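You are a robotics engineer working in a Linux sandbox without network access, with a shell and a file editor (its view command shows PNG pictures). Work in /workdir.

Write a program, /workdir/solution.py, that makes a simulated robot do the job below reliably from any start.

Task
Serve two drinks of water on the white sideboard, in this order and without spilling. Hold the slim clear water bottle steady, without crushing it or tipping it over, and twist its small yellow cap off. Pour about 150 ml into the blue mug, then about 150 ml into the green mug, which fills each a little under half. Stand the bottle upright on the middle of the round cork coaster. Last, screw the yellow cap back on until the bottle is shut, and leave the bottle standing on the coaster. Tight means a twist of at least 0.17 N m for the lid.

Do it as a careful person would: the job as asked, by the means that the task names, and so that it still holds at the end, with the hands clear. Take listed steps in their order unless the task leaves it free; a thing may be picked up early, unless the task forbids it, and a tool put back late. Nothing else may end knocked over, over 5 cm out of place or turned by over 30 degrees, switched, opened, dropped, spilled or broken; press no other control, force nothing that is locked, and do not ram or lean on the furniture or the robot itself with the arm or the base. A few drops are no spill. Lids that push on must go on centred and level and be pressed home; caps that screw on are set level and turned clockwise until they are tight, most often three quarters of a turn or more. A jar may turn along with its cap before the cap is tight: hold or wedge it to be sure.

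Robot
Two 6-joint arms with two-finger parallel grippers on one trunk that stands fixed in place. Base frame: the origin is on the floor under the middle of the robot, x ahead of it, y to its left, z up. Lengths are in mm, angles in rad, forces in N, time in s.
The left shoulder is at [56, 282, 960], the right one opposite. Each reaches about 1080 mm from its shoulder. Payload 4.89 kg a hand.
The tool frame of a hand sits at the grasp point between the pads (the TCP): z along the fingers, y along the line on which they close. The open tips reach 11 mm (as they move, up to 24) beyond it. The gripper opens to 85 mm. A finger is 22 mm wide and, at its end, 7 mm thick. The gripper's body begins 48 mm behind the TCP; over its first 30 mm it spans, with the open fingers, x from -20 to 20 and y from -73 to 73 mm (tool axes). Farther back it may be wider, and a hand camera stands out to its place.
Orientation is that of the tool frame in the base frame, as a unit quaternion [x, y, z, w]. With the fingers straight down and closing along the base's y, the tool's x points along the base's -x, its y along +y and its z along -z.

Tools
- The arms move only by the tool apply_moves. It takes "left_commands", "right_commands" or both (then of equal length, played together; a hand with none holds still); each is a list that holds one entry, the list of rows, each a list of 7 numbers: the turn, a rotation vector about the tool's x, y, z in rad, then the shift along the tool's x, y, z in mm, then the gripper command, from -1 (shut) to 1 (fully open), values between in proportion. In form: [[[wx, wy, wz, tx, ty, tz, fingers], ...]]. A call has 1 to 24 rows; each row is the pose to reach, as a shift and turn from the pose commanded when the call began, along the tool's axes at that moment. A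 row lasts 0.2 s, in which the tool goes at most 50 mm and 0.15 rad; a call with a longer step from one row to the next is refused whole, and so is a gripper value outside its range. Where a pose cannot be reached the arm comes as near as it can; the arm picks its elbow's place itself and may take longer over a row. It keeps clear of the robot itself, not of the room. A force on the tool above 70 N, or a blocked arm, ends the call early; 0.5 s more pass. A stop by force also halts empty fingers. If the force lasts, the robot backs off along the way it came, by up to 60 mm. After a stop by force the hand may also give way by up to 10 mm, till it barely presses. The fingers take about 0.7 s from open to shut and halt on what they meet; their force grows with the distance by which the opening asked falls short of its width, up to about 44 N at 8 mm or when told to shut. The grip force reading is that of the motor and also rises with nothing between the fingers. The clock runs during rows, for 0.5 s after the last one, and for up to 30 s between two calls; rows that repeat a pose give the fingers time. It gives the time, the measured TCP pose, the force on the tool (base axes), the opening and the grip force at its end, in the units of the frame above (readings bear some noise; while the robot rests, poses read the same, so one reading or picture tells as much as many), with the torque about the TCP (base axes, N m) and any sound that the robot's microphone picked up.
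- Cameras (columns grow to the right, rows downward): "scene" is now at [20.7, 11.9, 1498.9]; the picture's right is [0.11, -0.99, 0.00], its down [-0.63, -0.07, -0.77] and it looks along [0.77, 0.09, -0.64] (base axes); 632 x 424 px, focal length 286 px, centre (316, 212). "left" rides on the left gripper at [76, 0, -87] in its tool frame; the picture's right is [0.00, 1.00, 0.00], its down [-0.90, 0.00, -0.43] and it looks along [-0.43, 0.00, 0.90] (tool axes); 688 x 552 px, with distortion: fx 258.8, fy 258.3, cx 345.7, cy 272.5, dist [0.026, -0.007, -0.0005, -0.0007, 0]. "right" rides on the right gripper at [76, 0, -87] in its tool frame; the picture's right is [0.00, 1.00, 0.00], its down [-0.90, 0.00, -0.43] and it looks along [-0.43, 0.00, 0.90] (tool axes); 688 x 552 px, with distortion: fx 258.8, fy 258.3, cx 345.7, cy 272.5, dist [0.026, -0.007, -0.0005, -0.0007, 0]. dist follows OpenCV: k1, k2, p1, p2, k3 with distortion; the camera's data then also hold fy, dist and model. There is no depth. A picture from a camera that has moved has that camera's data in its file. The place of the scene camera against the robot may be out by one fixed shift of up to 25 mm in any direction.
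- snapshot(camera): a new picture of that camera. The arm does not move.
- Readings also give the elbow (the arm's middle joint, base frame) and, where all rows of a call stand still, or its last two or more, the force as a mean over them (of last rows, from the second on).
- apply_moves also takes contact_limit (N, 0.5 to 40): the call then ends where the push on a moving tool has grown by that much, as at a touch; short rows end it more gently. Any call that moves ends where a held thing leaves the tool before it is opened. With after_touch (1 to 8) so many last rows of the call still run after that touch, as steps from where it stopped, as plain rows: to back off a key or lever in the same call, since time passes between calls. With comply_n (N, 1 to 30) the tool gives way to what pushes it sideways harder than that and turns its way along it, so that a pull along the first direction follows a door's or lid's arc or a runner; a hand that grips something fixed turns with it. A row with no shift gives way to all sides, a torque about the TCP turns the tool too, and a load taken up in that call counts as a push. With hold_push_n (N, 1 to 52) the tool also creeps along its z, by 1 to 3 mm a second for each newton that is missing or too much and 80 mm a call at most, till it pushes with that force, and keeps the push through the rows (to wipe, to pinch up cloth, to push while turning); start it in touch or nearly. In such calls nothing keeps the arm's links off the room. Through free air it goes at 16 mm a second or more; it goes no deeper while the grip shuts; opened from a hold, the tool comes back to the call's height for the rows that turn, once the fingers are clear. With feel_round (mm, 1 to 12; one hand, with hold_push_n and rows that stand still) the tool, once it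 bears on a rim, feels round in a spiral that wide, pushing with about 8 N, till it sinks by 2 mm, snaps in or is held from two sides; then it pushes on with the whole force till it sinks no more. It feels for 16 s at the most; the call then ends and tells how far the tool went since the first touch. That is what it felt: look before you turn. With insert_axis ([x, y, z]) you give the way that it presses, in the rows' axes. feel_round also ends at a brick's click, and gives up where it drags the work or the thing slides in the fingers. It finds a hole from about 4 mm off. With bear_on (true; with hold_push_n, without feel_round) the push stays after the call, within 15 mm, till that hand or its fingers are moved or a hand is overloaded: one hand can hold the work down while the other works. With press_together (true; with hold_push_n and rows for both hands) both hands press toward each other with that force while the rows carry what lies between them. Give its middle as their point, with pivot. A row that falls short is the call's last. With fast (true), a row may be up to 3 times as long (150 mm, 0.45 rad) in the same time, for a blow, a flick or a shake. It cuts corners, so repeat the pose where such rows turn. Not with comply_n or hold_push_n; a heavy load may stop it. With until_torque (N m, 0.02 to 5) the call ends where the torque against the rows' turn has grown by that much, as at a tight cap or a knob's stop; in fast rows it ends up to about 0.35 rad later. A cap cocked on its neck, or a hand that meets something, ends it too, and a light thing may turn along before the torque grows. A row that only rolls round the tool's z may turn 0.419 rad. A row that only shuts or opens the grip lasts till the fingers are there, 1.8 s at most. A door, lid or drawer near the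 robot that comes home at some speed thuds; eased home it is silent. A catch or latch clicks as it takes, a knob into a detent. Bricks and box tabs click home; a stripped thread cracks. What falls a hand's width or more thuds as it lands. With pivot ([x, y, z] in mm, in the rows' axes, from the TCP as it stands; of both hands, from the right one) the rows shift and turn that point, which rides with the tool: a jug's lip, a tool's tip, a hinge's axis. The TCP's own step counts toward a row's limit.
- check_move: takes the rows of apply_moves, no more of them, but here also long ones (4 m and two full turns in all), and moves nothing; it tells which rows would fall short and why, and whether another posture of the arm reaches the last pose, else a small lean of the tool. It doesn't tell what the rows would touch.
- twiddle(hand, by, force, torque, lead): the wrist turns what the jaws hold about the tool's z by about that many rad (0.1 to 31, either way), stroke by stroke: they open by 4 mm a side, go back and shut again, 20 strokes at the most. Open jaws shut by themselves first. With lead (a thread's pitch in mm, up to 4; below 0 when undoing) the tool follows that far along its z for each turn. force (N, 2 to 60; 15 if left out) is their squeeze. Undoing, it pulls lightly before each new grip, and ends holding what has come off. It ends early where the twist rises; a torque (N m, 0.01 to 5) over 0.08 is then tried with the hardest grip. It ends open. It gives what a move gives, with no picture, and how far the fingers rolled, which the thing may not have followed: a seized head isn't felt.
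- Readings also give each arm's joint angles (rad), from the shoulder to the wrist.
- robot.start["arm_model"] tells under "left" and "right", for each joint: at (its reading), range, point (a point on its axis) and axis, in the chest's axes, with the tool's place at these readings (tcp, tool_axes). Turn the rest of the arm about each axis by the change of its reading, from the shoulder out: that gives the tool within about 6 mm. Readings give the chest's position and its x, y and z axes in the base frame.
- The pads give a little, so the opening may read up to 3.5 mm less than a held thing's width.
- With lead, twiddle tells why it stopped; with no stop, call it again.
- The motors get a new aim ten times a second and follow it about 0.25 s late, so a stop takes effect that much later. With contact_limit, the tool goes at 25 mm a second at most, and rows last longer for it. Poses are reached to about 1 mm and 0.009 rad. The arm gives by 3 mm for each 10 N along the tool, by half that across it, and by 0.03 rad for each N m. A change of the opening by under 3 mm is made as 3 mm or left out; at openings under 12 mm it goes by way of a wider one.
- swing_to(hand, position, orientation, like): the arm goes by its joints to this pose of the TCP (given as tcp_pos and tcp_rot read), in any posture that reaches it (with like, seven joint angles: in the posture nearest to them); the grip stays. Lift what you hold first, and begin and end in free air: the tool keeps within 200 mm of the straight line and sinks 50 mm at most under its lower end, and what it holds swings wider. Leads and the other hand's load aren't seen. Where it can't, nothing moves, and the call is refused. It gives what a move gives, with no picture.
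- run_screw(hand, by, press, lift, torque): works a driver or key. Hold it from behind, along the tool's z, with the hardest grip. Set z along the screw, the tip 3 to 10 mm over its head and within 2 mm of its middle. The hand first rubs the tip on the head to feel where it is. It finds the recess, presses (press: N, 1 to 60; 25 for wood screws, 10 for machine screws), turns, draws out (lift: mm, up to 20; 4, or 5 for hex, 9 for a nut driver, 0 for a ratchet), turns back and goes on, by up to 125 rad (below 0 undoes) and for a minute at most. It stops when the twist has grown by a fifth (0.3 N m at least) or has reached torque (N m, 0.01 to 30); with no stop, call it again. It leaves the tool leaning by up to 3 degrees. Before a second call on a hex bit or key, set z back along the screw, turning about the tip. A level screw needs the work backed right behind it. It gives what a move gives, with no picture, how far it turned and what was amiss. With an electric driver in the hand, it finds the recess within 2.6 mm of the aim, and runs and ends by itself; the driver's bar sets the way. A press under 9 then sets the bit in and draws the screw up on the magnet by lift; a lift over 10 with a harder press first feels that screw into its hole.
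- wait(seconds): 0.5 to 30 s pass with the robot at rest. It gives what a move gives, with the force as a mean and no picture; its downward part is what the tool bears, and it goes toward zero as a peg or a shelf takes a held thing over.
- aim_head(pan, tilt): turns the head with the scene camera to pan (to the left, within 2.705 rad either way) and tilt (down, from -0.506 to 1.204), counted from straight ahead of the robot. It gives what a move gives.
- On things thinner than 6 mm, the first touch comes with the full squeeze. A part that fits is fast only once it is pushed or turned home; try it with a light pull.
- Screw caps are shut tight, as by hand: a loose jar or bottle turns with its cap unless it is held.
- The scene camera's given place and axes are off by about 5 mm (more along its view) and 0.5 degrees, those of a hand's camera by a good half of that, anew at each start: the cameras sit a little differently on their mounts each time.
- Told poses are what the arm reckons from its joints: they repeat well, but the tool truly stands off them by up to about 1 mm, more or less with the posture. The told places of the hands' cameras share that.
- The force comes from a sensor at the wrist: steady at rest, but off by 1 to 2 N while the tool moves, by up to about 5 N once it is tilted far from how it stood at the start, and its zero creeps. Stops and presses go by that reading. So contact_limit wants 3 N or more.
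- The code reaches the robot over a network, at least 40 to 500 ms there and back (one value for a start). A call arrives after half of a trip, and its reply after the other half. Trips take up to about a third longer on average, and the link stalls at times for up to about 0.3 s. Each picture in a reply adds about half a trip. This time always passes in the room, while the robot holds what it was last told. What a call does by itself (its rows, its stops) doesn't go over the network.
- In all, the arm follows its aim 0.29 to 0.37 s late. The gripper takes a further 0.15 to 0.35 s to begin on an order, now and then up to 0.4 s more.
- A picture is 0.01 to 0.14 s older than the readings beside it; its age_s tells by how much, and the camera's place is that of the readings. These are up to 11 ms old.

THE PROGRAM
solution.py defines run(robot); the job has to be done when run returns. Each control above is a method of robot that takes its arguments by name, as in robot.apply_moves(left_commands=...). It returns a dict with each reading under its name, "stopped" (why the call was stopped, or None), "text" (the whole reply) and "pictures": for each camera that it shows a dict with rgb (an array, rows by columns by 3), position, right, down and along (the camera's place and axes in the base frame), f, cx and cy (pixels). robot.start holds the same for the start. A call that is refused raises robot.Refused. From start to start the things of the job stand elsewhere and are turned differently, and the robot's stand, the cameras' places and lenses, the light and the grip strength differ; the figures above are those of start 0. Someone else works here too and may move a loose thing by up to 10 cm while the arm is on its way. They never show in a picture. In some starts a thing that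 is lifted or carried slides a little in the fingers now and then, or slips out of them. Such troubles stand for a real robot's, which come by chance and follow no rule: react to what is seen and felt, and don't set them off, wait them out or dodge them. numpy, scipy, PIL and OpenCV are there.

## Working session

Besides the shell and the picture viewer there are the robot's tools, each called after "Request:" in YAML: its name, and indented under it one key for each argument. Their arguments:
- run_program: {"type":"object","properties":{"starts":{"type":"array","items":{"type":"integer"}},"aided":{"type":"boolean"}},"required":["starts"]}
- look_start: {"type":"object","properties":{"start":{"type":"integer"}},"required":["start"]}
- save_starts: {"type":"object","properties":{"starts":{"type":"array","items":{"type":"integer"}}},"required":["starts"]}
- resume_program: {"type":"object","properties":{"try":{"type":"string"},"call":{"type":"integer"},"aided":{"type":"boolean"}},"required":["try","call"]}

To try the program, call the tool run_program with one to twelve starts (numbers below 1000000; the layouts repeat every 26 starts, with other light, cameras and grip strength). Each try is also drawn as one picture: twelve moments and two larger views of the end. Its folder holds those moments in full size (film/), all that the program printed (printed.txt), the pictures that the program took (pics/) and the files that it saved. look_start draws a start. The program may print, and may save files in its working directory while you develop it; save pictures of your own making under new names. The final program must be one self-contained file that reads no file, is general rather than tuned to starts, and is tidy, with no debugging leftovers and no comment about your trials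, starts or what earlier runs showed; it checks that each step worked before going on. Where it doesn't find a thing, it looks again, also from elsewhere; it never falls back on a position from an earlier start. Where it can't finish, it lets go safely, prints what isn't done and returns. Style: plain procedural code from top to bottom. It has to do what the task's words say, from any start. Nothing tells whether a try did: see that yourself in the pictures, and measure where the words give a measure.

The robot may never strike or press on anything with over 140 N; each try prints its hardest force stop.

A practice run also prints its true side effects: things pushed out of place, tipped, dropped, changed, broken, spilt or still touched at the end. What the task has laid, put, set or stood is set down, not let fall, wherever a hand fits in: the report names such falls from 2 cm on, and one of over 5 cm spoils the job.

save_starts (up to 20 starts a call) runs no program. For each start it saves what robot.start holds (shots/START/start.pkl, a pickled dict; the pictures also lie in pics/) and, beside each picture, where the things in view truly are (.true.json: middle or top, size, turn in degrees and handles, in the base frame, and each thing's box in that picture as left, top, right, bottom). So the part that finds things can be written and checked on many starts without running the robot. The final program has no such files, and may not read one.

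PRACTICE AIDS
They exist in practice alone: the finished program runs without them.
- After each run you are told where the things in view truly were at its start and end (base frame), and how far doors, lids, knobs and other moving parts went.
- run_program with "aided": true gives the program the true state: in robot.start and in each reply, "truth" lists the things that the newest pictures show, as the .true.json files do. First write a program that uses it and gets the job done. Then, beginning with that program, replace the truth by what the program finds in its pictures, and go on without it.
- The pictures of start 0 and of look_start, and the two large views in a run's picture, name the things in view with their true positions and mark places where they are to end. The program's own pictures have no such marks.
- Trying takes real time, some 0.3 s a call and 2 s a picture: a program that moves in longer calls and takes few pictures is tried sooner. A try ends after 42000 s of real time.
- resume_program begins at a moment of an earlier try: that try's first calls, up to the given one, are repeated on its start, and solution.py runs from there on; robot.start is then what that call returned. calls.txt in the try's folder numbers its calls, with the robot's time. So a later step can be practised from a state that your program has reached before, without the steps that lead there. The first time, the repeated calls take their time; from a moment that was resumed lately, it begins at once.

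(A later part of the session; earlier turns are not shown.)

```bash
cd /workdir && ls && ls src dev runs | head -150 && wc -l src/*
```

```text
dev
pics
runs
shots
solution.py
src
start0
dev:
base.py
build.sh
cache.py
cal.py
cam.py
close.pkl
col.py
data.py
e1.py
e2.py
e3.py
e4.py
e5.py
e6.py
fingers.pkl
fingers.py
g1.py
g2.py
hold.py
hull.py
l
lg.py
mont.py
mounts
moved.py
o_dry.py
o_end.py
o_log.py
o_res.py
o_undo.py
o_wet.py
prof.py
resume.py
rims.pkl
rv.py
slips.py
sub.py
t2.py
top.py
tp.py
tune.py
tv.py
tw.sh
worlds.pkl
x1.py
x10.py
x11.py
x12.py
x2.py
x3.py
x4.py
x5.py
x6.py
x7.py
x8.py
x9.py

runs:
003_start0
004_start0
005_start0
005_start1
005_start2
005_start3
006_start0
007_start0
008_start0
008_start1
008_start10
008_start11
008_start2
008_start3
008_start4
008_start5
008_start6
008_start7
008_start8
008_start9
009_start12
009_start13
009_start14
009_start15
009_start16
009_start17
009_start18
009_start19
009_start20
009_start21
009_start22
009_start23
010_start24
010_start25
011_start0
011_start12
011_start17
011_start3
012_start0
012_start12
012_start17
012_start3
013_start26
013_start3
013_start38
013_start43
014_start26
015_start26
016_start53
016_start54
016_start56
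016_start58
016_start64
016_start69
016_start75
016_start77
017_start101
017_start103
017_start109
017_start111
017_start112
017_start113
017_start79
017_start90
018_start79
019_start103
019_start109
019_start111
019_start113
019_start58
019_start69
019_start79
019_start90
020_start103
020_start111
020_start39
020_start48
021_start109
021_start111
021_start130
021_start90
022_start90
023_start111
024_start133
024_start140
024_start156
024_start157

src:
a_head.py
b_geom.py
  111 src/a_head.py
   47 src/b_geom.py
  243 src/c_vision.py
  275 src/d_plan.py
  147 src/e_move.py
  104 src/f_look.py
  171 src/g_bottle.py
   71 src/h_pour.py
  217 src/i_cap.py
   85 src/j_main.py
 1471 total
```

```bash
cd /workdir && cat src/a_*.py src/b_*.py src/c_*.py
```

```text
"""Serve two drinks of water from a screw-cap bottle.

One hand holds the bottle from the side and pours, the other works the cap from above.
Lengths are in mm, angles in rad, forces in N and volumes in ml, in the base frame.
"""
import itertools
import re

import cv2
import numpy as np
from scipy.ndimage import map_coordinates
from scipy.optimize import least_squares
from scipy.spatial.transform import Rotation, Slerp

UP = np.array([0.0, 0.0, 1.0])
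SIDE = {"left": 1.0, "right": -1.0}
OTHER = {"left": "right", "right": "left"}

DRINK = 150.0
POUR_RATE = 36.0
AIM_TILT = 0.8
TIGHT = 0.27
TRIES = 6

# The things of the job.
MUGS = ("blue mug", "green mug")
MUG_RADIUS, MUG_HEIGHT = 39.0, 95.0
COASTER_HEIGHT = 6.0
CAP_SEAT = 203.3
LIP_HEIGHT, LIP_RADIUS = 213.0, 10.9
BOTTLE_INSIDE = ((2, 4, 12, 128, 140, 188, LIP_HEIGHT), (1, 26, 31.4, 31.4, 29, LIP_RADIUS, LIP_RADIUS))
BOTTLE_WIDTH, BOTTLE_GRAMS = 64.0, 25.0
GRIP_HEIGHT = 112.0
STANDOFF = 70.0

# The room that each thing takes up, as cylinders: shift toward the handle, radius, height.
BULK = {
    "blue mug": [(0, 39, 95), (48, 12, 88), (66, 12, 84)],
    "green mug": [(0, 39, 95), (48, 12, 88), (66, 12, 84)],
    "coaster": [(0, 50, 6)],
    "bottle": [(0, 33, 165), (0, 17, 220)],
    "cap": [(0, 16, 13)],
}

# The coloured part of each thing: its colour, then the heights and the radii of its lower edge,
# of the two ends of its straight side and of its upper edge.
LOOKS = {
    "blue mug": ("blue", (3.0, 22.0, 68.0, 97.0), (35.4, 35.8, 37.2, 39.0)),
    "green mug": ("green", (3.0, 22.0, 68.0, 97.0), (35.4, 35.8, 37.2, 39.0)),
    "coaster": ("cork", (1.0, 3.0, 5.0, 6.0), (49.3, 49.3, 49.3, 49.3)),
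    "shut bottle": ("yellow", (197.6, 205.0, 211.0, 216.2), (15.0, 15.7, 15.7, 14.7)),
    "open bottle": ("yellow", (197.6, 198.5, 200.5, 201.9), (15.8, 15.8, 15.8, 15.5)),
    "cap": ("yellow", (0.3, 2.0, 8.0, 12.7), (15.7, 15.7, 15.7, 14.7)),
}

# Circles at which that colour ends: radius, height, and the side that it lies on (1: outside).
RIMS = {"blue mug": (37.3, MUG_HEIGHT, 1), "green mug": (37.3, MUG_HEIGHT, 1),
        "open bottle": (15.3, 198.5, -1)}

# Boxes in the frame of the sideboard's top (x toward the wall, y to the left, from its front left
# corner): middle x and y, half sizes along x and y, rounding, height.
BOARD_DEPTH = 450
BOARD = [225, -750, 225, 750, 0, 0]
WALL = [550, 0, 100, 2000, 0, 2000]
TEA_CORNER = [[345, -1030, 105, 465, 0, 150], [280, -1125, 170, 375, 0, 70],
              [265, -1185, 185, 315, 0, 290]]

# The spray bottle and the tin: colour, points that show it, and the last four figures of a box.
CLUTTER = [
    ("teal", [[-26, y, z] for y in range(-40, 41, 16) for z in (20, 45, 70)]
     + [[0, y, z] for y in (-10, 0, 10) for z in (205, 212, 219)], [12, 42, 22, 275]),
    ("pink", [[x, y, z] for x in (-34, 0, 34) for y in (-34, 0, 34) for z in (8, 60, 110)],
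     [28, 28, 18, 118]),
]

# Straight edges of one half of the open gripper that its own camera sees (tool frame).
GRIPPER_EDGES = np.array([
    [[-10.71, 42.59, -26.08], [-10.75, 42.59, 3.16]],
    [[10.83, 7.99, -49.31], [10.80, 14.95, -49.30]],
    [[11.04, -0.42, -51.60], [10.76, 6.06, -49.76]],
    [[17.33, 20.12, -60.53], [17.38, 29.70, -49.35]],
    [[17.70, 38.46, -57.24], [17.94, 31.61, -65.23]],
    [[-11.01, 59.41, -57.46], [-10.69, 60.77, -45.35]],
    [[12.64, 73.01, -44.14], [12.69, 71.65, -54.48]],
    [[9.70, 45.34, 8.76], [10.52, 50.10, 7.88]],
])

# The arms.
SHOULDER = {"left": np.array([60.0, 420.0, 960.0]), "right": np.array([60.0, -420.0, 960.0])}
UPPER_ARM, FOREARM, ARM_OFFSET, WRIST_LINK, HAND_LENGTH = 425.0, 392.0, 133.5, 100.0, 242.0
ARM_RADIUS = 58.0
ARM_GIVE = 0.3

# Balls (x, y, z, radius) that cover a hand, in its tool frame, and the bottle, from its foot.
HAND_BALLS = np.array(
    [[0, side * y, z, radius] for side in (-1, 1) for y, z, radius in
     ((46, 2, 13), (50, -22, 15), (61, -47, 14), (46, -70, 16), (25, -60, 19))]
    + [[-36, y, z, 27] for y in (-14, 14) for z in (-88, -110)]
    + [[0, 0, z, 42] for z in (-98, -125, -155, -185, -215)]
    + [[0, 0, -242, 58], [76, 0, -97, 23]], float)
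BOTTLE_BALLS = np.array(
    [[10, y, z, 10] for y, z in ((-23, 0), (23, 0), (0, -23), (0, 23))]
    + [[x, 0, 0, radius] for x, radius in
       ((32, 33), (55, 33), (78, 33), (101, 33), (125, 33), (152, 25), (175, 17), (199, 17))], float)

# Places from which the left hand's camera overlooks the sideboard: position, yaw, lean.
# The right hand's are their mirror images.
LOOKOUTS = [([580, 270, 1240], -0.3, 0.45), ([730, 210, 1240], -0.1, 0.1),
            ([700, 430, 1240], -0.3, 0.25), ([560, 150, 1270], 0.0, 0.45)]
SAFE_HEIGHT = 370.0
HANDS_APART = 330.0


# ---------------------------------------------------------------- geometry

def heading(yaw):
    return np.stack([np.cos(yaw), np.sin(yaw), np.zeros_like(yaw, dtype=float)], -1)


def bearing(v):
    return np.arctan2(v[..., 1], v[..., 0])


def flat_distance(points, other):
    return np.linalg.norm((points - other)[..., :2], axis=-1)


def wrap(angle):
    return (angle + np.pi) % (2 * np.pi) - np.pi


def rotation(vector):
    return Rotation.from_rotvec(vector).as_matrix()


def turn_between(axes, other):
    """The turn from some axes to others, as a rotation vector in the first."""
    return Rotation.from_matrix(axes.T @ other).as_rotvec()


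def level_hand(yaw):
    """Fingers level and pointing along yaw, with the camera on top."""
    ahead = heading(yaw)
    return np.stack([UP + 0 * ahead, np.cross(ahead, UP), ahead], -1)


def down_hand(yaw, lean=0.0):
    """Fingers down and leaning along yaw, with the camera behind them."""
    return level_hand(yaw + np.pi) @ rotation([0.0, -np.pi / 2 - lean, 0.0])


def grid(*axes):
    return np.stack(np.meshgrid(*axes, indexing="ij"), -1).reshape(-1, len(axes)).astype(float)


def around(point, reach, step, heights=(0,)):
    span = np.arange(-reach, reach + 0.1, step)
    return point + grid(span, span, heights)


# ---------------------------------------------------------------- seeing

def project(view, points):
    local = (points - view["position"]) @ view["axes"]
    depth = np.maximum(local[..., 2], 1e-3)
    x, y = local[..., 0] / depth, local[..., 1] / depth
    k1, k2, p1, p2, k3 = view["dist"]
    x, y = np.clip(x, -3, 3), np.clip(y, -3, 3)
    r2 = np.minimum(x * x + y * y, 4.0)
    gain = 1 + k1 * r2 + k2 * r2 ** 2 + k3 * r2 ** 3
    u = x * gain + 2 * p1 * x * y + p2 * (r2 + 2 * x * x)
    v = y * gain + 2 * p2 * x * y + p1 * (r2 + 2 * y * y)
    return np.stack([view["cx"] + view["f"] * u, view["cy"] + view["fy"] * v], -1)


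def in_frame(view, pixels):
    half = np.array(view["rgb"].shape[1::-1]) / 2
    return (abs(pixels - half) < half - 5).all(-1)


def sample(image, pixels):
    return map_coordinates(image, [pixels[..., 1] - 0.5, pixels[..., 0] - 0.5], order=1)


def normals_of(lines):
    """Unit normals of polylines whose points run along the last axis but one."""
    along = np.gradient(lines, axis=-2)
    along /= np.linalg.norm(along, axis=-1, keepdims=True) + 1e-9
    return np.stack([along[..., 1], -along[..., 0]], -1)


def falling_edges(image, pixels, normals, reach):
    """The place and the size of the steepest fall of the image along each normal."""
    steps = np.arange(-reach - 1, reach + 1.01, 0.25)
    profile = sample(image, pixels[:, None] + steps[:, None] * normals[:, None])
    fall = profile[:, :-8] - profile[:, 8:]
    near = abs(np.arange(fall.shape[1]) - fall.argmax(1)[:, None]) < 10
    weight = np.clip(fall - 0.6 * fall.max(1)[:, None], 0, None) * near + 1e-9
    shift = (weight * steps[4:-4]).sum(1) / weight.sum(1)
    return pixels + normals * shift[:, None], fall.max(1)


def shifted(view, mount):
    """The view with its camera shifted and turned along the camera's own axes."""
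    return dict(view, position=view["position"] + view["axes"] @ mount[:3],
                axes=view["axes"] @ rotation(mount[3:] / 100))


def as_view(picture):
    """A picture with its camera's axes and its colours relative to the white of the room."""
    rgb = cv2.GaussianBlur(picture["rgb"].astype(np.float32), (0, 0), 0.8)
    grey = rgb.mean(2)
    low, high = np.percentile(grey, [60, 92])
    white = np.median(rgb[(grey >= low) & (grey <= high)], axis=0)
    axes = np.column_stack([picture["right"], picture["down"], picture["along"]])
    return dict(picture, rgb=rgb / white, axes=axes)


def fit_mount(view, position, axes):
    """How a hand's camera sits off its told place, from its view of the open fingers."""
    edges = np.concatenate([GRIPPER_EDGES, GRIPPER_EDGES[:, ::-1] * [1, -1, 1]])
    points = position + np.linspace(edges[:, 0], edges[:, 1], 7, axis=1) @ axes.T
    normals = normals_of(project(view, points)).reshape(-1, 2)
    points = points.reshape(-1, 3)
    dark = 1 - view["rgb"].mean(2)
    shifts = grid(np.arange(-7, 8), np.arange(-7, 8), np.arange(-12, 13))
    pixels = project(view, points - (shifts @ view["axes"].T)[:, None])
    contrast = sample(dark, pixels - 4 * normals) - sample(dark, pixels + 4 * normals)
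    mount = np.r_[shifts[contrast.sum(1).argmax()], 0, 0, 0]
    for reach in (7, 4, 3):
        seen, size = falling_edges(dark, project(shifted(view, mount), points), normals, reach)

        def misfit(m):
            off = ((project(shifted(view, m), points) - seen) * normals).sum(1)
            return np.r_[off[size > 0.15], 0.3 * m / [3, 3, 4, 0.4, 0.4, 0.4]]

        mount = least_squares(misfit, mount, loss="soft_l1", f_scale=0.3).x
    agreeing = (abs(misfit(mount)[:-6]) < 0.7).sum() / len(points)
    return mount if agreeing > 0.6 else None


def colour_maps(view, colour):
    """How much of a colour each pixel has, and the mask of the pixels that count as it."""
    if colour not in view:
        r, g, b = np.moveaxis(view["rgb"], 2, 0)
        if colour == "blue":
            amount, least, hue = b - (r + g) / 2, 0.25, b > 1.2 * g
        elif colour == "green":
            amount, least, hue = g - np.maximum(r, b), 0.15, g > 1.25 * b
        elif colour == "teal":
            amount, least, hue = np.minimum(g, b) - r, 0.2, (g < 1.25 * b) & (b < 1.25 * g)
        elif colour == "pink":
            amount, least, hue = r - g, 0.15, (b > 0.95 * g) & (g > 0.38 * r)
        else:
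            amount, hue = np.minimum(r, 1.3 * g) - b, (g > 1.15 * b) & (g > 0.5 * r) & (r > 0.8 * g)
            least = 0.45 if colour == "yellow" else 0.2
        amount = amount / (view["rgb"].max(2) + 0.1)
        view[colour] = amount, (hue & (amount > least)).astype(np.float32)
    return view[colour]


def outline(view, feet, name):
    """Pixels and outward normals round the coloured part of a thing standing at each foot."""
    _, heights, radii = LOOKS[name]
    low, wall, high = heights[0], np.linspace(*heights[1:3], 9), heights[3]
    to_camera = view["position"] - feet
    half = np.arccos(np.minimum(radii[0] / np.linalg.norm(to_camera[:, :2], axis=1), 0.9))[:, None]
    t = np.linspace(-0.8, 0.8, 14)
    far = (name not in MUGS) & (to_camera[:, 2:] > high)
    parts = [(t * half, low), (np.where(far, np.pi + t * (np.pi - half), -t * half), high),
             (half + 0 * wall, wall), (-half + 0 * wall, wall[::-1])]
    lines = []
    for angle, height in parts:
        radius = np.interp(height, heights, radii)[..., None]
        spokes = radius * heading(bearing(to_camera)[:, None] + angle)
        lines.append(project(view, feet[:, None] + spokes + np.multiply.outer(height, UP)))
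    return np.concatenate(lines, 1), -np.concatenate([normals_of(line) for line in lines], 1)


def outline_contrast(view, feet, name):
    """For each foot, how well the colour fills the outline and ends at it (1 at best)."""
    colour, heights, radii = LOOKS[name]
    mask = colour_maps(view, colour)[1]
    middles = feet + UP * np.mean(heights)
    likely = sample(cv2.dilate(mask, np.ones((41, 41))), project(view, middles)) > 0
    contrast = np.zeros(len(feet))
    if likely.any():
        pixels, normals = outline(view, feet[likely], name)
        scale = view["f"] / np.linalg.norm(middles[likely] - view["position"], axis=1)
        step = normals * scale[:, None, None] * radii[0] / 10
        inside = np.maximum(sample(mask, pixels - step), sample(mask, pixels - 2 * step))
        contrast[likely] = (inside - sample(mask, pixels + 2 * step + normals)).mean(1)
    return contrast


def fit_outline(views, foot, name, free_height):
    """Refine a foot by the colour's edges. Also gives the share of the outline that fits."""
    start = foot
    for reach in (8, 6, 4, 3):
        found = []
        for view in views:
            amount, mask = colour_maps(view, LOOKS[name][0])
            pixels, normals = (part[0] for part in outline(view, foot[None], name))
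            wide = 1 + (reach > 4 and np.ptp(pixels[:, 0]) > 90)
            seen, size = falling_edges(amount, pixels, normals, reach * wide)
            good = (size > 0.03) & (sample(mask, seen - 2.5 * normals) > 0.2) & in_frame(view, seen)
            found.append((view, seen, normals, good))

        def misfits(p):
            return [((outline(view, p[None], name)[0][0] - seen) * normals).sum(1)[good]
                    for view, seen, normals, good in found]

        free = np.array([1.0, 1.0, free_height])
        fit = least_squares(lambda d: np.concatenate(misfits(start + d * free) + [0.02 * d]),
                            foot - start, loss="soft_l1", f_scale=0.3)
        foot = start + fit.x * free
    return foot, max((abs(off) < 2.5).sum() / max(in_frame(view, seen).sum(), 28)
                     for off, (view, seen, _, _) in zip(misfits(foot), found))


def find(views, name, feet, free_height=False):
    """The foot of a thing, searched for among the given places, or None."""
    contrast = np.array([outline_contrast(view, feet, name) for view in views])
    best = contrast.sum(0).argmax()
    showing = [view for view, value in zip(views, contrast[:, best]) if value > 0.4]
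    if not showing:
        return None
    foot, share = fit_outline(showing, feet[best], name, free_height)
    return foot if share >= 0.55 else None


def rim_contrast(view, feet, name):
    """For each foot, how sharply the colour ends along the nearer part of the rim (1 at best)."""
    radius, height, side = RIMS[name]
    amount, mask = colour_maps(view, LOOKS[name][0])
    spokes = radius * heading(bearing(view["position"] - feet)[:, None] + np.linspace(-2, 2, 60))
    pixels = project(view, feet[:, None] + spokes + UP * height)
    step = 1.5 * side * normals_of(pixels)
    rise = sample(amount, pixels - step) - sample(amount, pixels + step)
    filled = sample(mask, project(view, feet[:, None] + spokes / 2 + UP * height))
    return ((np.tanh(rise / 0.2) - filled) * in_frame(view, pixels)).mean(1)


def find_rim(views, name, feet, least):
    """The foot of a thing from the thin coloured line round its top, or None."""
    contrast = sum(rim_contrast(view, feet, name) for view in views)
    best = contrast.argmax()
    if contrast[best] < least:
        return None
    return feet[(contrast > 0.9 * contrast[best]) & (flat_distance(feet, feet[best]) < 3)].mean(0)


def find_by_colour(views, colour, patches):
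    """Which of several sets of points shows a colour best, and the share of it that does."""
    shares = np.array([sample(colour_maps(view, colour)[1], project(view, patches)).mean(1)
                       for view in views])
    best = shares.sum(0).argmax()
    return best, shares[:, best].max()


def find_handle(views, name, foot):
    """The direction in which a mug's handle points."""
    ways = heading(np.arange(0, 2 * np.pi, 0.1))
    bow = np.linspace(-1.3, 1.3, 15)[:, None]
    points = foot + (44 + 28 * np.cos(bow)) * ways[:, None] + (53 + 27 * np.sin(bow)) * UP
    body = foot + (MUG_RADIUS + 2) * ways + np.array([0, MUG_HEIGHT])[:, None, None] * UP
    votes = np.zeros(len(ways))
    for view in views:
        evidence = colour_maps(view, LOOKS[name][0])[1] - 0.3
        hull = cv2.convexHull(project(view, body).reshape(-1, 2).astype(np.int32))
        votes += sample(cv2.fillConvexPoly(evidence, hull, 0), project(view, points)).mean(1)
    return ways[votes.argmax()]


def find_sideboard(views, height):
    """The front left corner and the axes of the sideboard's top, from its straight edges."""
    ahead, across, deep = np.arange(400, 1350, 5), np.arange(-500, 800, 5), BOARD_DEPTH // 5
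    flat = grid(ahead, across, [height]).reshape(len(ahead), len(across), 3)
    fits = []
    for yaw in np.arange(-0.3, 0.3, 0.008):
        axes = rotation(UP * yaw)
        tops = np.log([0.15 + sample(view["rgb"][..., 1], project(view, flat @ axes.T))
                       for view in views])
        long_edges = np.minimum(abs(np.gradient(tops, axis=1)), 0.05).mean((0, 2))
        pairs = long_edges[:-deep] + long_edges[deep:]
        front = pairs.argmax()
        ends = np.minimum(abs(np.gradient(tops[:, front:front + deep], axis=2)), 0.05).mean((0, 1))
        left = ((ends - np.roll(ends, 4)) * (across > 0)).argmax()
        fits.append((pairs[front], axes @ flat[front, left], axes))
    return max(fits, key=lambda fit: fit[0])[1:]


def find_clutter(views, corner, axes):
    """Boxes round the coloured things that stand along the wall."""
    places = grid(np.arange(BOARD_DEPTH / 2, BOARD_DEPTH - 20, 4), np.arange(-750, 0, 4), [0])
    boxes = []
    for colour, marks, size in CLUTTER:
        best, share = find_by_colour(views, colour, corner + (places[:, None] + marks) @ axes.T)
        if share > 0.25:
            boxes.append([*places[best, :2], *size])
    return boxes
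```

```bash
cd /workdir && cat src/d_*.py src/e_*.py
```

```text
# ---------------------------------------------------------------- planning

def is_level(axes):
    return axes[..., 2, 2] > -0.5


def is_upright(axes):
    return axes[2, 0] > 0.99


def arm_posture(hand, positions, axes):
    """The joint angles for tool poses, and the reach to spare (below 0: out of reach)."""
    side, fingers = SIDE[hand], axes[..., 2]
    flip = np.where(is_level(axes), -1.0, 1.0)
    wrist = positions - HAND_LENGTH * fingers - SHOULDER[hand]
    radius = np.linalg.norm(wrist[..., :2], axis=-1)
    yaw = bearing(wrist) + side * np.arcsin(np.minimum(ARM_OFFSET / radius, 1))
    across = heading(yaw + np.pi / 2)
    link = np.cross(fingers, across)
    sine = np.linalg.norm(link, axis=-1)
    link = link * (flip / sine)[..., None]
    end = wrist - WRIST_LINK * link
    out, up = (end * heading(yaw)).sum(-1), end[..., 2]
    stretch = np.hypot(out, up)
    cosine = (stretch ** 2 - UPPER_ARM ** 2 - FOREARM ** 2) / (2 * UPPER_ARM * FOREARM)
    elbow = np.arccos(np.clip(cosine, -1, 1))
    lift = np.arctan2(out, up) - np.arctan2(np.sin(elbow), UPPER_ARM / FOREARM + np.cos(elbow))
    pitch = lift + elbow + np.arctan2(link[..., 2], (link * heading(yaw)).sum(-1))
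    bend = flip * np.arccos(-side * (fingers * across).sum(-1))
    roll = -side * np.arctan2((link * axes[..., 1]).sum(-1), -(link * axes[..., 0]).sum(-1))
    spare = np.min([UPPER_ARM + FOREARM - stretch, radius - 250, 300 * (sine - 0.4)], axis=0)
    return np.stack([-side * yaw, lift, 0 * lift, elbow, pitch, bend, roll], -1), spare


def within_reach(hand, positions, axes):
    """The poses, drawn in toward the shoulder until the arm can take them."""
    step = -5 * heading(bearing(positions - SHOULDER[hand]))
    spare = arm_posture(hand, positions + np.multiply.outer(np.arange(30), step), axes)[1]
    return positions + (spare > 10).argmax(0)[..., None] * step, axes


def middles_of(balls, positions, axes):
    return positions[..., None, :] + balls[:, :3] @ np.swapaxes(axes, -1, -2)


def arm_balls(hand, positions, axes, balls=HAND_BALLS):
    """For each pose, the middles of balls that cover the arm from its elbow on, and their radii."""
    angles = arm_posture(hand, positions, axes)[0]
    ahead, lift, bend = heading(-SIDE[hand] * angles[..., 0]), angles[..., 1:2], angles[..., 3:4]
    links = [UPPER_ARM * (np.sin(lift) * ahead + np.cos(lift) * UP),
             FOREARM * (np.sin(lift + bend) * ahead + np.cos(lift + bend) * UP),
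             ARM_OFFSET * SIDE[hand] * np.cross(ahead, UP)]
    joints = [*SHOULDER[hand] + np.cumsum(links, 0), positions - HAND_LENGTH * axes[..., 2]]
    arm = np.linspace(joints[:-1], joints[1:], 6, axis=-2)
    middles = np.concatenate([*arm, middles_of(balls, positions, axes)], -2)
    return middles, np.r_[np.full(18, ARM_RADIUS), balls[:, 3]]


def on_board(job, points):
    return (points - job["corner"]) @ job["board axes"]


def board_places(job, ahead, across):
    return job["corner"] + grid(ahead, across, [0]) @ job["board axes"].T


def whole_board(job):
    return board_places(job, np.arange(0, BOARD_DEPTH, 3), np.arange(-1000, 0, 3))


def tea_corner(job):
    """Boxes round the white tea things, which begin only beyond the things of the job."""
    things = on_board(job, np.array(list(job["places"].values())))
    boxes = []
    for x, y, deep, wide, rounding, height in TEA_CORNER:
        beside = things[things[:, 0] > x - deep - 55, 1]
        boxes.append([x, min([y, *(beside - wide - 55)]), deep, wide, rounding, height])
    return boxes


def gaps(job, points):
    """For each point and obstacle: how far the point is beside it and how far above it."""
    boxes = [BOARD, WALL, *job["clutter"]]
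    for name, foot in job["places"].items():
        for shift, radius, height in BULK.get(name, []):
            x, y, _ = on_board(job, foot + shift * job["handles"].get(name, 0))
            boxes.append([x, y, 0, 0, radius, height])
    boxes, points = np.array(boxes), on_board(job, points)
    outside = np.maximum(abs(points[..., None, :2] - boxes[:, :2]) - boxes[:, 2:4], 0)
    beside = np.hypot(outside[..., 0], outside[..., 1]) - boxes[:, 4]
    return np.maximum(beside, 0), points[..., 2:] - boxes[:, 5]


def room_at(job, hand, positions, axes, balls):
    """For each pose, the least of the reach to spare and the gaps to things on the sideboard."""
    middles, radii = arm_balls(hand, positions, axes, balls)
    beside, above = gaps(job, middles)
    gap = np.hypot(beside, np.maximum(above, 0))[..., 1:] - radii[:, None]
    return np.minimum(gap.min((-1, -2)), arm_posture(hand, positions, axes)[1])


def lift_needed(job, positions, axes, balls, margin):
    """For each pose, how far it has to rise to clear everything by a margin."""
    beside, above = gaps(job, middles_of(balls, positions, axes))
    overlap = (balls[:, 3:] + margin) ** 2 - beside ** 2
    return np.where(overlap > 0, np.sqrt(abs(overlap)) - above, -np.inf).max((-1, -2))


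def with_bottle_at(job, *feet):
    """The job, with a standing bottle as an obstacle at each of these places."""
    posts = [[*on_board(job, foot)[:2], 0, 0, radius, height]
             for foot in feet for _, radius, height in BULK["bottle"]]
    return dict(job, clutter=job["clutter"] + posts)


def laden_balls(foot):
    """The balls of a hand and of the bottle that it holds with its foot at this place."""
    return np.vstack([HAND_BALLS, BOTTLE_BALLS + [*foot, 0]])


def plan_side_grip(job, hand, foot):
    """The yaw at which a level hand best gets to and from a standing bottle, and its room."""
    turns = np.linspace(-1, 1, 41)
    yaws = bearing(foot - SHOULDER[hand]) + turns
    backs = np.linspace(0, STANDOFF, 3)[:, None, None] * heading(yaws)
    room = room_at(job, hand, foot + UP * GRIP_HEIGHT - backs, level_hand(yaws), HAND_BALLS).min(0)
    best = (np.minimum(room, 30) - 8 * abs(turns)).argmax()
    return yaws[best], room[best]


def cap_yaw(foot):
    return bearing(foot - SHOULDER["right"])


def cap_grip(foot, yaw, lean):
    """The pose in which the finger tips hold a cap whose lower edge is at this foot."""
    axes = down_hand(yaw, lean)
    return foot + UP * (2.5 + 11 * np.sin(lean)) - 22 * axes[..., 2], axes


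def perch(foot, yaw, lean):
    """The pose from which a hand's camera sees a place past whatever the hand holds."""
    positions, axes = cap_grip(foot, yaw, lean)
    return positions - axes @ [15, 0, 55], axes


def room_over_cap(job, foot, lean=0.0, half_stroke=np.pi):
    yaws = cap_yaw(foot) + np.linspace(-half_stroke, half_stroke, 9)
    return min(room_at(job, "right", *poses, HAND_BALLS).min()
               for poses in (cap_grip(foot + UP * 10, yaws, lean), perch(foot, yaws, lean)))


def room_between_arms(job, cap, bottle, lean):
    """The gap between the arms as the left holds the bottle and the right goes down to the cap."""
    axes = level_hand(plan_side_grip(job, "left", bottle)[0])
    left, radii = arm_balls("left", bottle + UP * GRIP_HEIGHT, axes)
    heights, turns = grid(np.linspace(-55, SAFE_HEIGHT, 9), [-0.5, 0, 0.5]).T
    yaws = cap_yaw(cap) + turns * (heights > -20)
    right = arm_balls("right", *perch(cap + np.outer(heights, UP), yaws, lean))[0]
    return (np.linalg.norm(right[:, :, None] - left, axis=-1) - radii - radii[:, None]).min() - 8


def plan_twist(job, foot):
    """The least lean, and half a stroke, with which the right hand can turn a cap there."""
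    for lean, half_stroke in ((0.0, 1.5), (0.2, 0.8), (0.3, 0.7), (0.4, 0.6), (0.52, 0.5)):
        if room_over_cap(job, foot, lean, half_stroke) > 10:
            return lean, half_stroke
    raise RuntimeError("the right hand can't reach the top of the bottle")


def free_spot(job, near, room_for):
    """A bare spot on the front of the sideboard, near a point, that leaves room, or None."""
    spots = board_places(job, np.arange(45, 241, 15), np.arange(-840, -59, 15))
    bare = gaps(job, spots)[0][:, 1:].min(1)
    room = np.minimum(np.minimum(bare, on_board(job, spots)[:, 0]) - 35, 25)
    detour = 0.02 * flat_distance(spots, near)
    checked = set()
    while (best := np.where(room > 3, room - detour, -np.inf).argmax()) not in checked:
        room[best] = min(room[best], room_for(spots[best]))
        checked.add(best)
    return spots[best] if room[best] > 3 else None


def plan_cap_spot(job):
    """A spot for the cap, if possible one that the right hand gets at while the bottle is held."""
    bottle, coaster = job["places"]["open bottle"], job["places"]["coaster"]
    crowded = with_bottle_at(job, bottle, coaster)
    lean = plan_twist(job, coaster + UP * (COASTER_HEIGHT + CAP_SEAT))[0]
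    now, later = (bottle, 0.0), (coaster, lean)
    for holds in ([now, later], [later], [now], []):
        spot = free_spot(job, coaster - [0, 150, 0], lambda foot: min(
            room_over_cap(crowded, foot, 0.0, 0.0), room_over_cap(crowded, foot, lean, 0.5),
            *(room_between_arms(job, foot, *hold) for hold in holds)))
        if spot is not None:
            return spot
    raise RuntimeError("there is no free spot for the cap")


def plan_route(job, goal, goal_axes):
    """Poses that carry the upright bottle to a pose, low and round things or else over them."""
    hand = job["holder"]
    start, start_axes = tool_pose(job, hand)
    balls = laden_balls(job["hold"])
    ends, end_axes = np.array([start, goal]), np.array([start_axes, goal_axes])
    wanted = min(room_at(job, hand, ends + UP * 10, end_axes, balls).min(), 20)
    turns = wrap(bearing(end_axes[..., 2]) - bearing(ends - SHOULDER[hand]))
    vias = board_places(job, np.arange(40, 341, 60), np.arange(-760, -39, 60))
    vias = np.vstack([ends.mean(0), vias])
    paths = np.concatenate([np.linspace(start, vias, 16)[:-1], np.linspace(vias, goal, 16)])
    paths = np.pad(paths, [(2, 2), (0, 0), (0, 0)], mode="edge")
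    gone = flat_distance(np.diff(paths, axis=0, prepend=paths[:1]), 0).cumsum(0) + 1e-6
    axes = level_hand(bearing(paths - SHOULDER[hand]) + np.interp(gone / gone[-1], [0, 1], turns))
    routes = []
    for height in (28, 75, 125, 170):
        level = job["corner"][2] - job["hold"][0] + height
        paths[..., 2] = np.pad(np.full(len(paths) - 4, level), 3, mode="linear_ramp",
                               end_values=ends[:, 2])[1:-1, None]
        reached = within_reach(hand, paths, axes)[0]
        room = room_at(job, hand, reached, axes, balls).min(0)
        cost = gone[-1] + 3 * height + 100 * np.maximum(wanted - room, 0)
        best = cost.argmin()
        routes.append((cost[best], room[best], list(zip(reached[:, best], axes[:, best]))))
    _, room, poses = min(routes, key=lambda route: route[0])
    need(room > 1, "there is no clear way for the bottle")
    return poses + [(goal, goal_axes)]


def water_left(tilt, head):
    """What the tilted bottle holds when the water stands so high above the low point of its lip."""
    along = np.arange(0.5, LIP_HEIGHT)
    radius = np.interp(along, *BOTTLE_INSIDE)
    shore = LIP_RADIUS + ((along - LIP_HEIGHT) * np.cos(tilt) - head) / np.sin(tilt)
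    angle = 2 * np.arccos(np.clip(shore / radius, -1, 1))
    return (radius ** 2 * (angle - np.sin(angle))).sum() / 2000


def tilt_for(water, rate):
    """The tilt at which a bottle with this much water runs at a rate (ml/s), as over a weir."""
    tilts = np.linspace(1.9, 0.5, 141)
    return np.interp(water, [water_left(tilt, np.sqrt(rate / 0.318)) for tilt in tilts], tilts)


def pour_poses(job, name, yaw, way, tilts, margin=9.0):
    """Poses that tilt the bottle sideways to a mug, its lip as low as can be, and their heights."""
    steps = np.linspace(0, 1.8, 46)
    upright = level_hand(yaw)
    lip = job["hold"] + [LIP_HEIGHT, way * LIP_RADIUS, 0]

    def at_rim(angles):
        axes = upright @ rotation(np.outer(way * angles, [0, 0, 1]))
        back = np.outer(np.interp(angles, [0, 0.8], [80, 12]), way * upright[:, 1])
        return job["places"][name] + UP * MUG_HEIGHT - back - axes @ lip, axes

    lifts = lift_needed(job, *at_rim(steps), laden_balls(job["hold"]), margin)
    lifts = np.interp(tilts, steps, np.maximum.accumulate(lifts[::-1])[::-1])
    positions, axes = at_rim(np.asarray(tilts))
    return positions + np.outer(lifts, UP), axes, lifts


def plan_pour(job, name):
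    """The yaw of the hand and the way of its roll that give the water the shortest fall."""
    hand = job["holder"]
    tilts = [0, 0.4, 0.8, tilt_for(job["water"], 0), tilt_for(job["water"] - DRINK, POUR_RATE)]
    plans = []
    for turn, way in grid(np.linspace(-1, 1, 41), [-1, 1]):
        yaw = bearing(job["places"][name] - SHOULDER[hand]) + turn
        positions, axes, lifts = pour_poses(job, name, yaw, way, tilts)
        roomy_lifts = pour_poses(job, name, yaw, way, tilts, 22.0)[2]
        spare = arm_posture(hand, positions, axes)[1].min()
        if spare > 4 and lifts[-1] < 90:
            cost = lifts[3:].sum() + 0.1 * (lifts + roomy_lifts).sum() + 10 * abs(turn)
            plans.append((cost - 0.5 * min(spare, 30), yaw, way))
    return min(plans)[1:] if plans else None


# ---------------------------------------------------------------- moving

def need(condition, trouble):
    if not condition:
        raise RuntimeError(trouble)


def reading(job, hand, name):
    return np.array(job["now"][f"{hand}_{name}"])


def tool_pose(job, hand):
    axes = Rotation.from_quat(reading(job, hand, "tcp_rot")).as_matrix()
    return reading(job, hand, "tcp_pos"), axes


def is_holding(job, hand):
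    return reading(job, hand, "finger_gap") > job["opening"][hand] + 1.2


def steps_to(position, axes, goal, goal_axes):
    """The fewest rows that lead from one pose to another."""
    turn = turn_between(axes, goal_axes)
    count = int(max(np.linalg.norm(goal - position) / 49, np.linalg.norm(turn) / 0.145)) + 1
    return [(position + (goal - position) * part, axes @ rotation(turn * part))
            for part in np.arange(1, count + 1) / count]


def play(job, hand, poses, **options):
    """Move through poses, one to a row. Gives the reason if the move was stopped.

    A stop for a lost load doesn't count while the fingers show that they still hold it.
    """
    poses = list(poses)
    for _ in range(40):
        position, axes = tool_pose(job, hand)
        poses = steps_to(position, axes, *poses[0]) + poses[1:]
        rows = [[*turn_between(axes, a), *(p - position) @ axes, job["opening"][hand] / 42.5 - 1]
                for p, a in poses[:24]]
        options[f"{hand}_commands"] = [np.round(rows, 6).tolist()]
        job["now"] = job["robot"].apply_moves(**options)
        stopped = job["now"]["stopped"]
        alarm = re.search(r"row (\d+) \((\w+) hand\): the held thing left", stopped or "")
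        if stopped and not (alarm and (is_holding(job, alarm[2]) or job["opening"][alarm[2]] > 60)):
            return stopped
        poses = poses[max(int(alarm[1]) - 1, 1) if alarm else 24:]
        if not poses:
            return None
    return stopped


def travel(job, hand, poses, pace=1.0):
    """Move smoothly through poses, and make sure that the hand arrives."""
    positions, axes = (np.array(part) for part in zip(tool_pose(job, hand), *poses))
    turns = Rotation.from_matrix(axes)
    rows = np.maximum(np.linalg.norm(np.diff(positions, axis=0), axis=1) / 45,
                      (turns[:-1].inv() * turns[1:]).magnitude() / 0.14) / pace
    marks = np.r_[0, np.cumsum(rows + 1e-6)]
    calls = int(marks[-1] // 21) + 1
    speeds = np.tile(np.convolve(np.ones(int(marks[-1] / calls) + 1), [1, 1, 1]), calls)
    times = np.minimum(np.cumsum(speeds) / speeds.sum(), 1) * marks[-1]
    path = np.column_stack([np.interp(times, marks, column) for column in positions.T])
    stopped = play(job, hand, zip(path, Slerp(marks, turns)(times).as_matrix()))
    need(not stopped, stopped)
    need(np.linalg.norm(tool_pose(job, hand)[0] - path[-1]) < 8, f"the {hand} hand fell short")


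def settle(job, hand, position, axes):
    """Go to a nearby pose as exactly as the arm can."""
    for _ in range(4):
        travel(job, hand, [(position, axes)], 0.4)
        if np.linalg.norm(tool_pose(job, hand)[0] - position) < 0.7:
            break


def aloft(job, position):
    return np.r_[position[:2], max(position[2], job["corner"][2] + SAFE_HEIGHT)]


def below(job, hand):
    return np.r_[tool_pose(job, hand)[0][:2], job["corner"][2]]


def hop(job, hand, position, axes):
    """Go to a pose by way of the free air above everything on the sideboard."""
    here, here_axes = tool_pose(job, hand)
    travel(job, hand, [within_reach(hand, aloft(job, here), here_axes),
                       within_reach(hand, aloft(job, position), axes), (position, axes)])


def is_idle(job, hand):
    position, axes = tool_pose(job, hand)
    return not is_level(axes) and position[2] > job["corner"][2] + SAFE_HEIGHT + 10


def way_out(job, hand, clear_of=()):
    """How far to its side a hand has to keep, to be well clear of the other hand's work."""
    work = [tool_pose(job, OTHER[hand])[0], *clear_of]
    return max(SIDE[hand] * place[1] for place in work) + HANDS_APART


def rest(job, hand, level=False, clear_of=()):
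    """Take a hand aloft and to its side, its fingers level or down."""
    side, out = SIDE[hand], max(way_out(job, hand, clear_of), 270)
    place = np.array([580, side * out, job["corner"][2] + SAFE_HEIGHT + 50])
    poses = {False: (place, down_hand(-side * out / 900, 0.45)),
             True: (place + [60, 60 * side, 0], level_hand(-0.2 * side))}
    position, axes = tool_pose(job, hand)
    was_level = bool(is_level(axes))
    if np.linalg.norm(poses[was_level][0] - position) > 30:
        hop(job, hand, *poses[was_level])
    if was_level != level:
        position, axes = poses[level]
        job["now"] = job["robot"].swing_to(
            hand=hand, position=position.tolist(),
            orientation=Rotation.from_matrix(axes).as_quat().tolist(),
            like=arm_posture(hand, position, axes)[0].tolist())


def make_way(job, hand, places):
    """Take the other hand out of the way of a hand that is about to go to some places."""
    if is_idle(job, OTHER[hand]):
        rest(job, OTHER[hand], clear_of=places)


def set_fingers(job, hand, opening):
    job["opening"][hand] = opening
    play(job, hand, [tool_pose(job, hand)] * 3)


def lower_to_touch(job, hand, depth, force):
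    position, axes = tool_pose(job, hand)
    poses = [(position - UP * down, axes) for down in np.linspace(0, depth, 25)[1:]]
    need(play(job, hand, poses, contact_limit=force), f"the {hand} hand felt nothing under its load")


def load_on(job, hand):
    """What a hand bears, as a mean over small moves, each of which unsettles the sensor anew."""
    position, axes = tool_pose(job, hand)
    loads = []
    for _ in range(6):
        play(job, hand, [(position + 2 * UP, axes)] + [(position, axes)] * 2)
        job["now"] = job["robot"].wait(seconds=0.5)
        loads.append(-reading(job, hand, "mean force")[2])
    return np.mean(loads)
```

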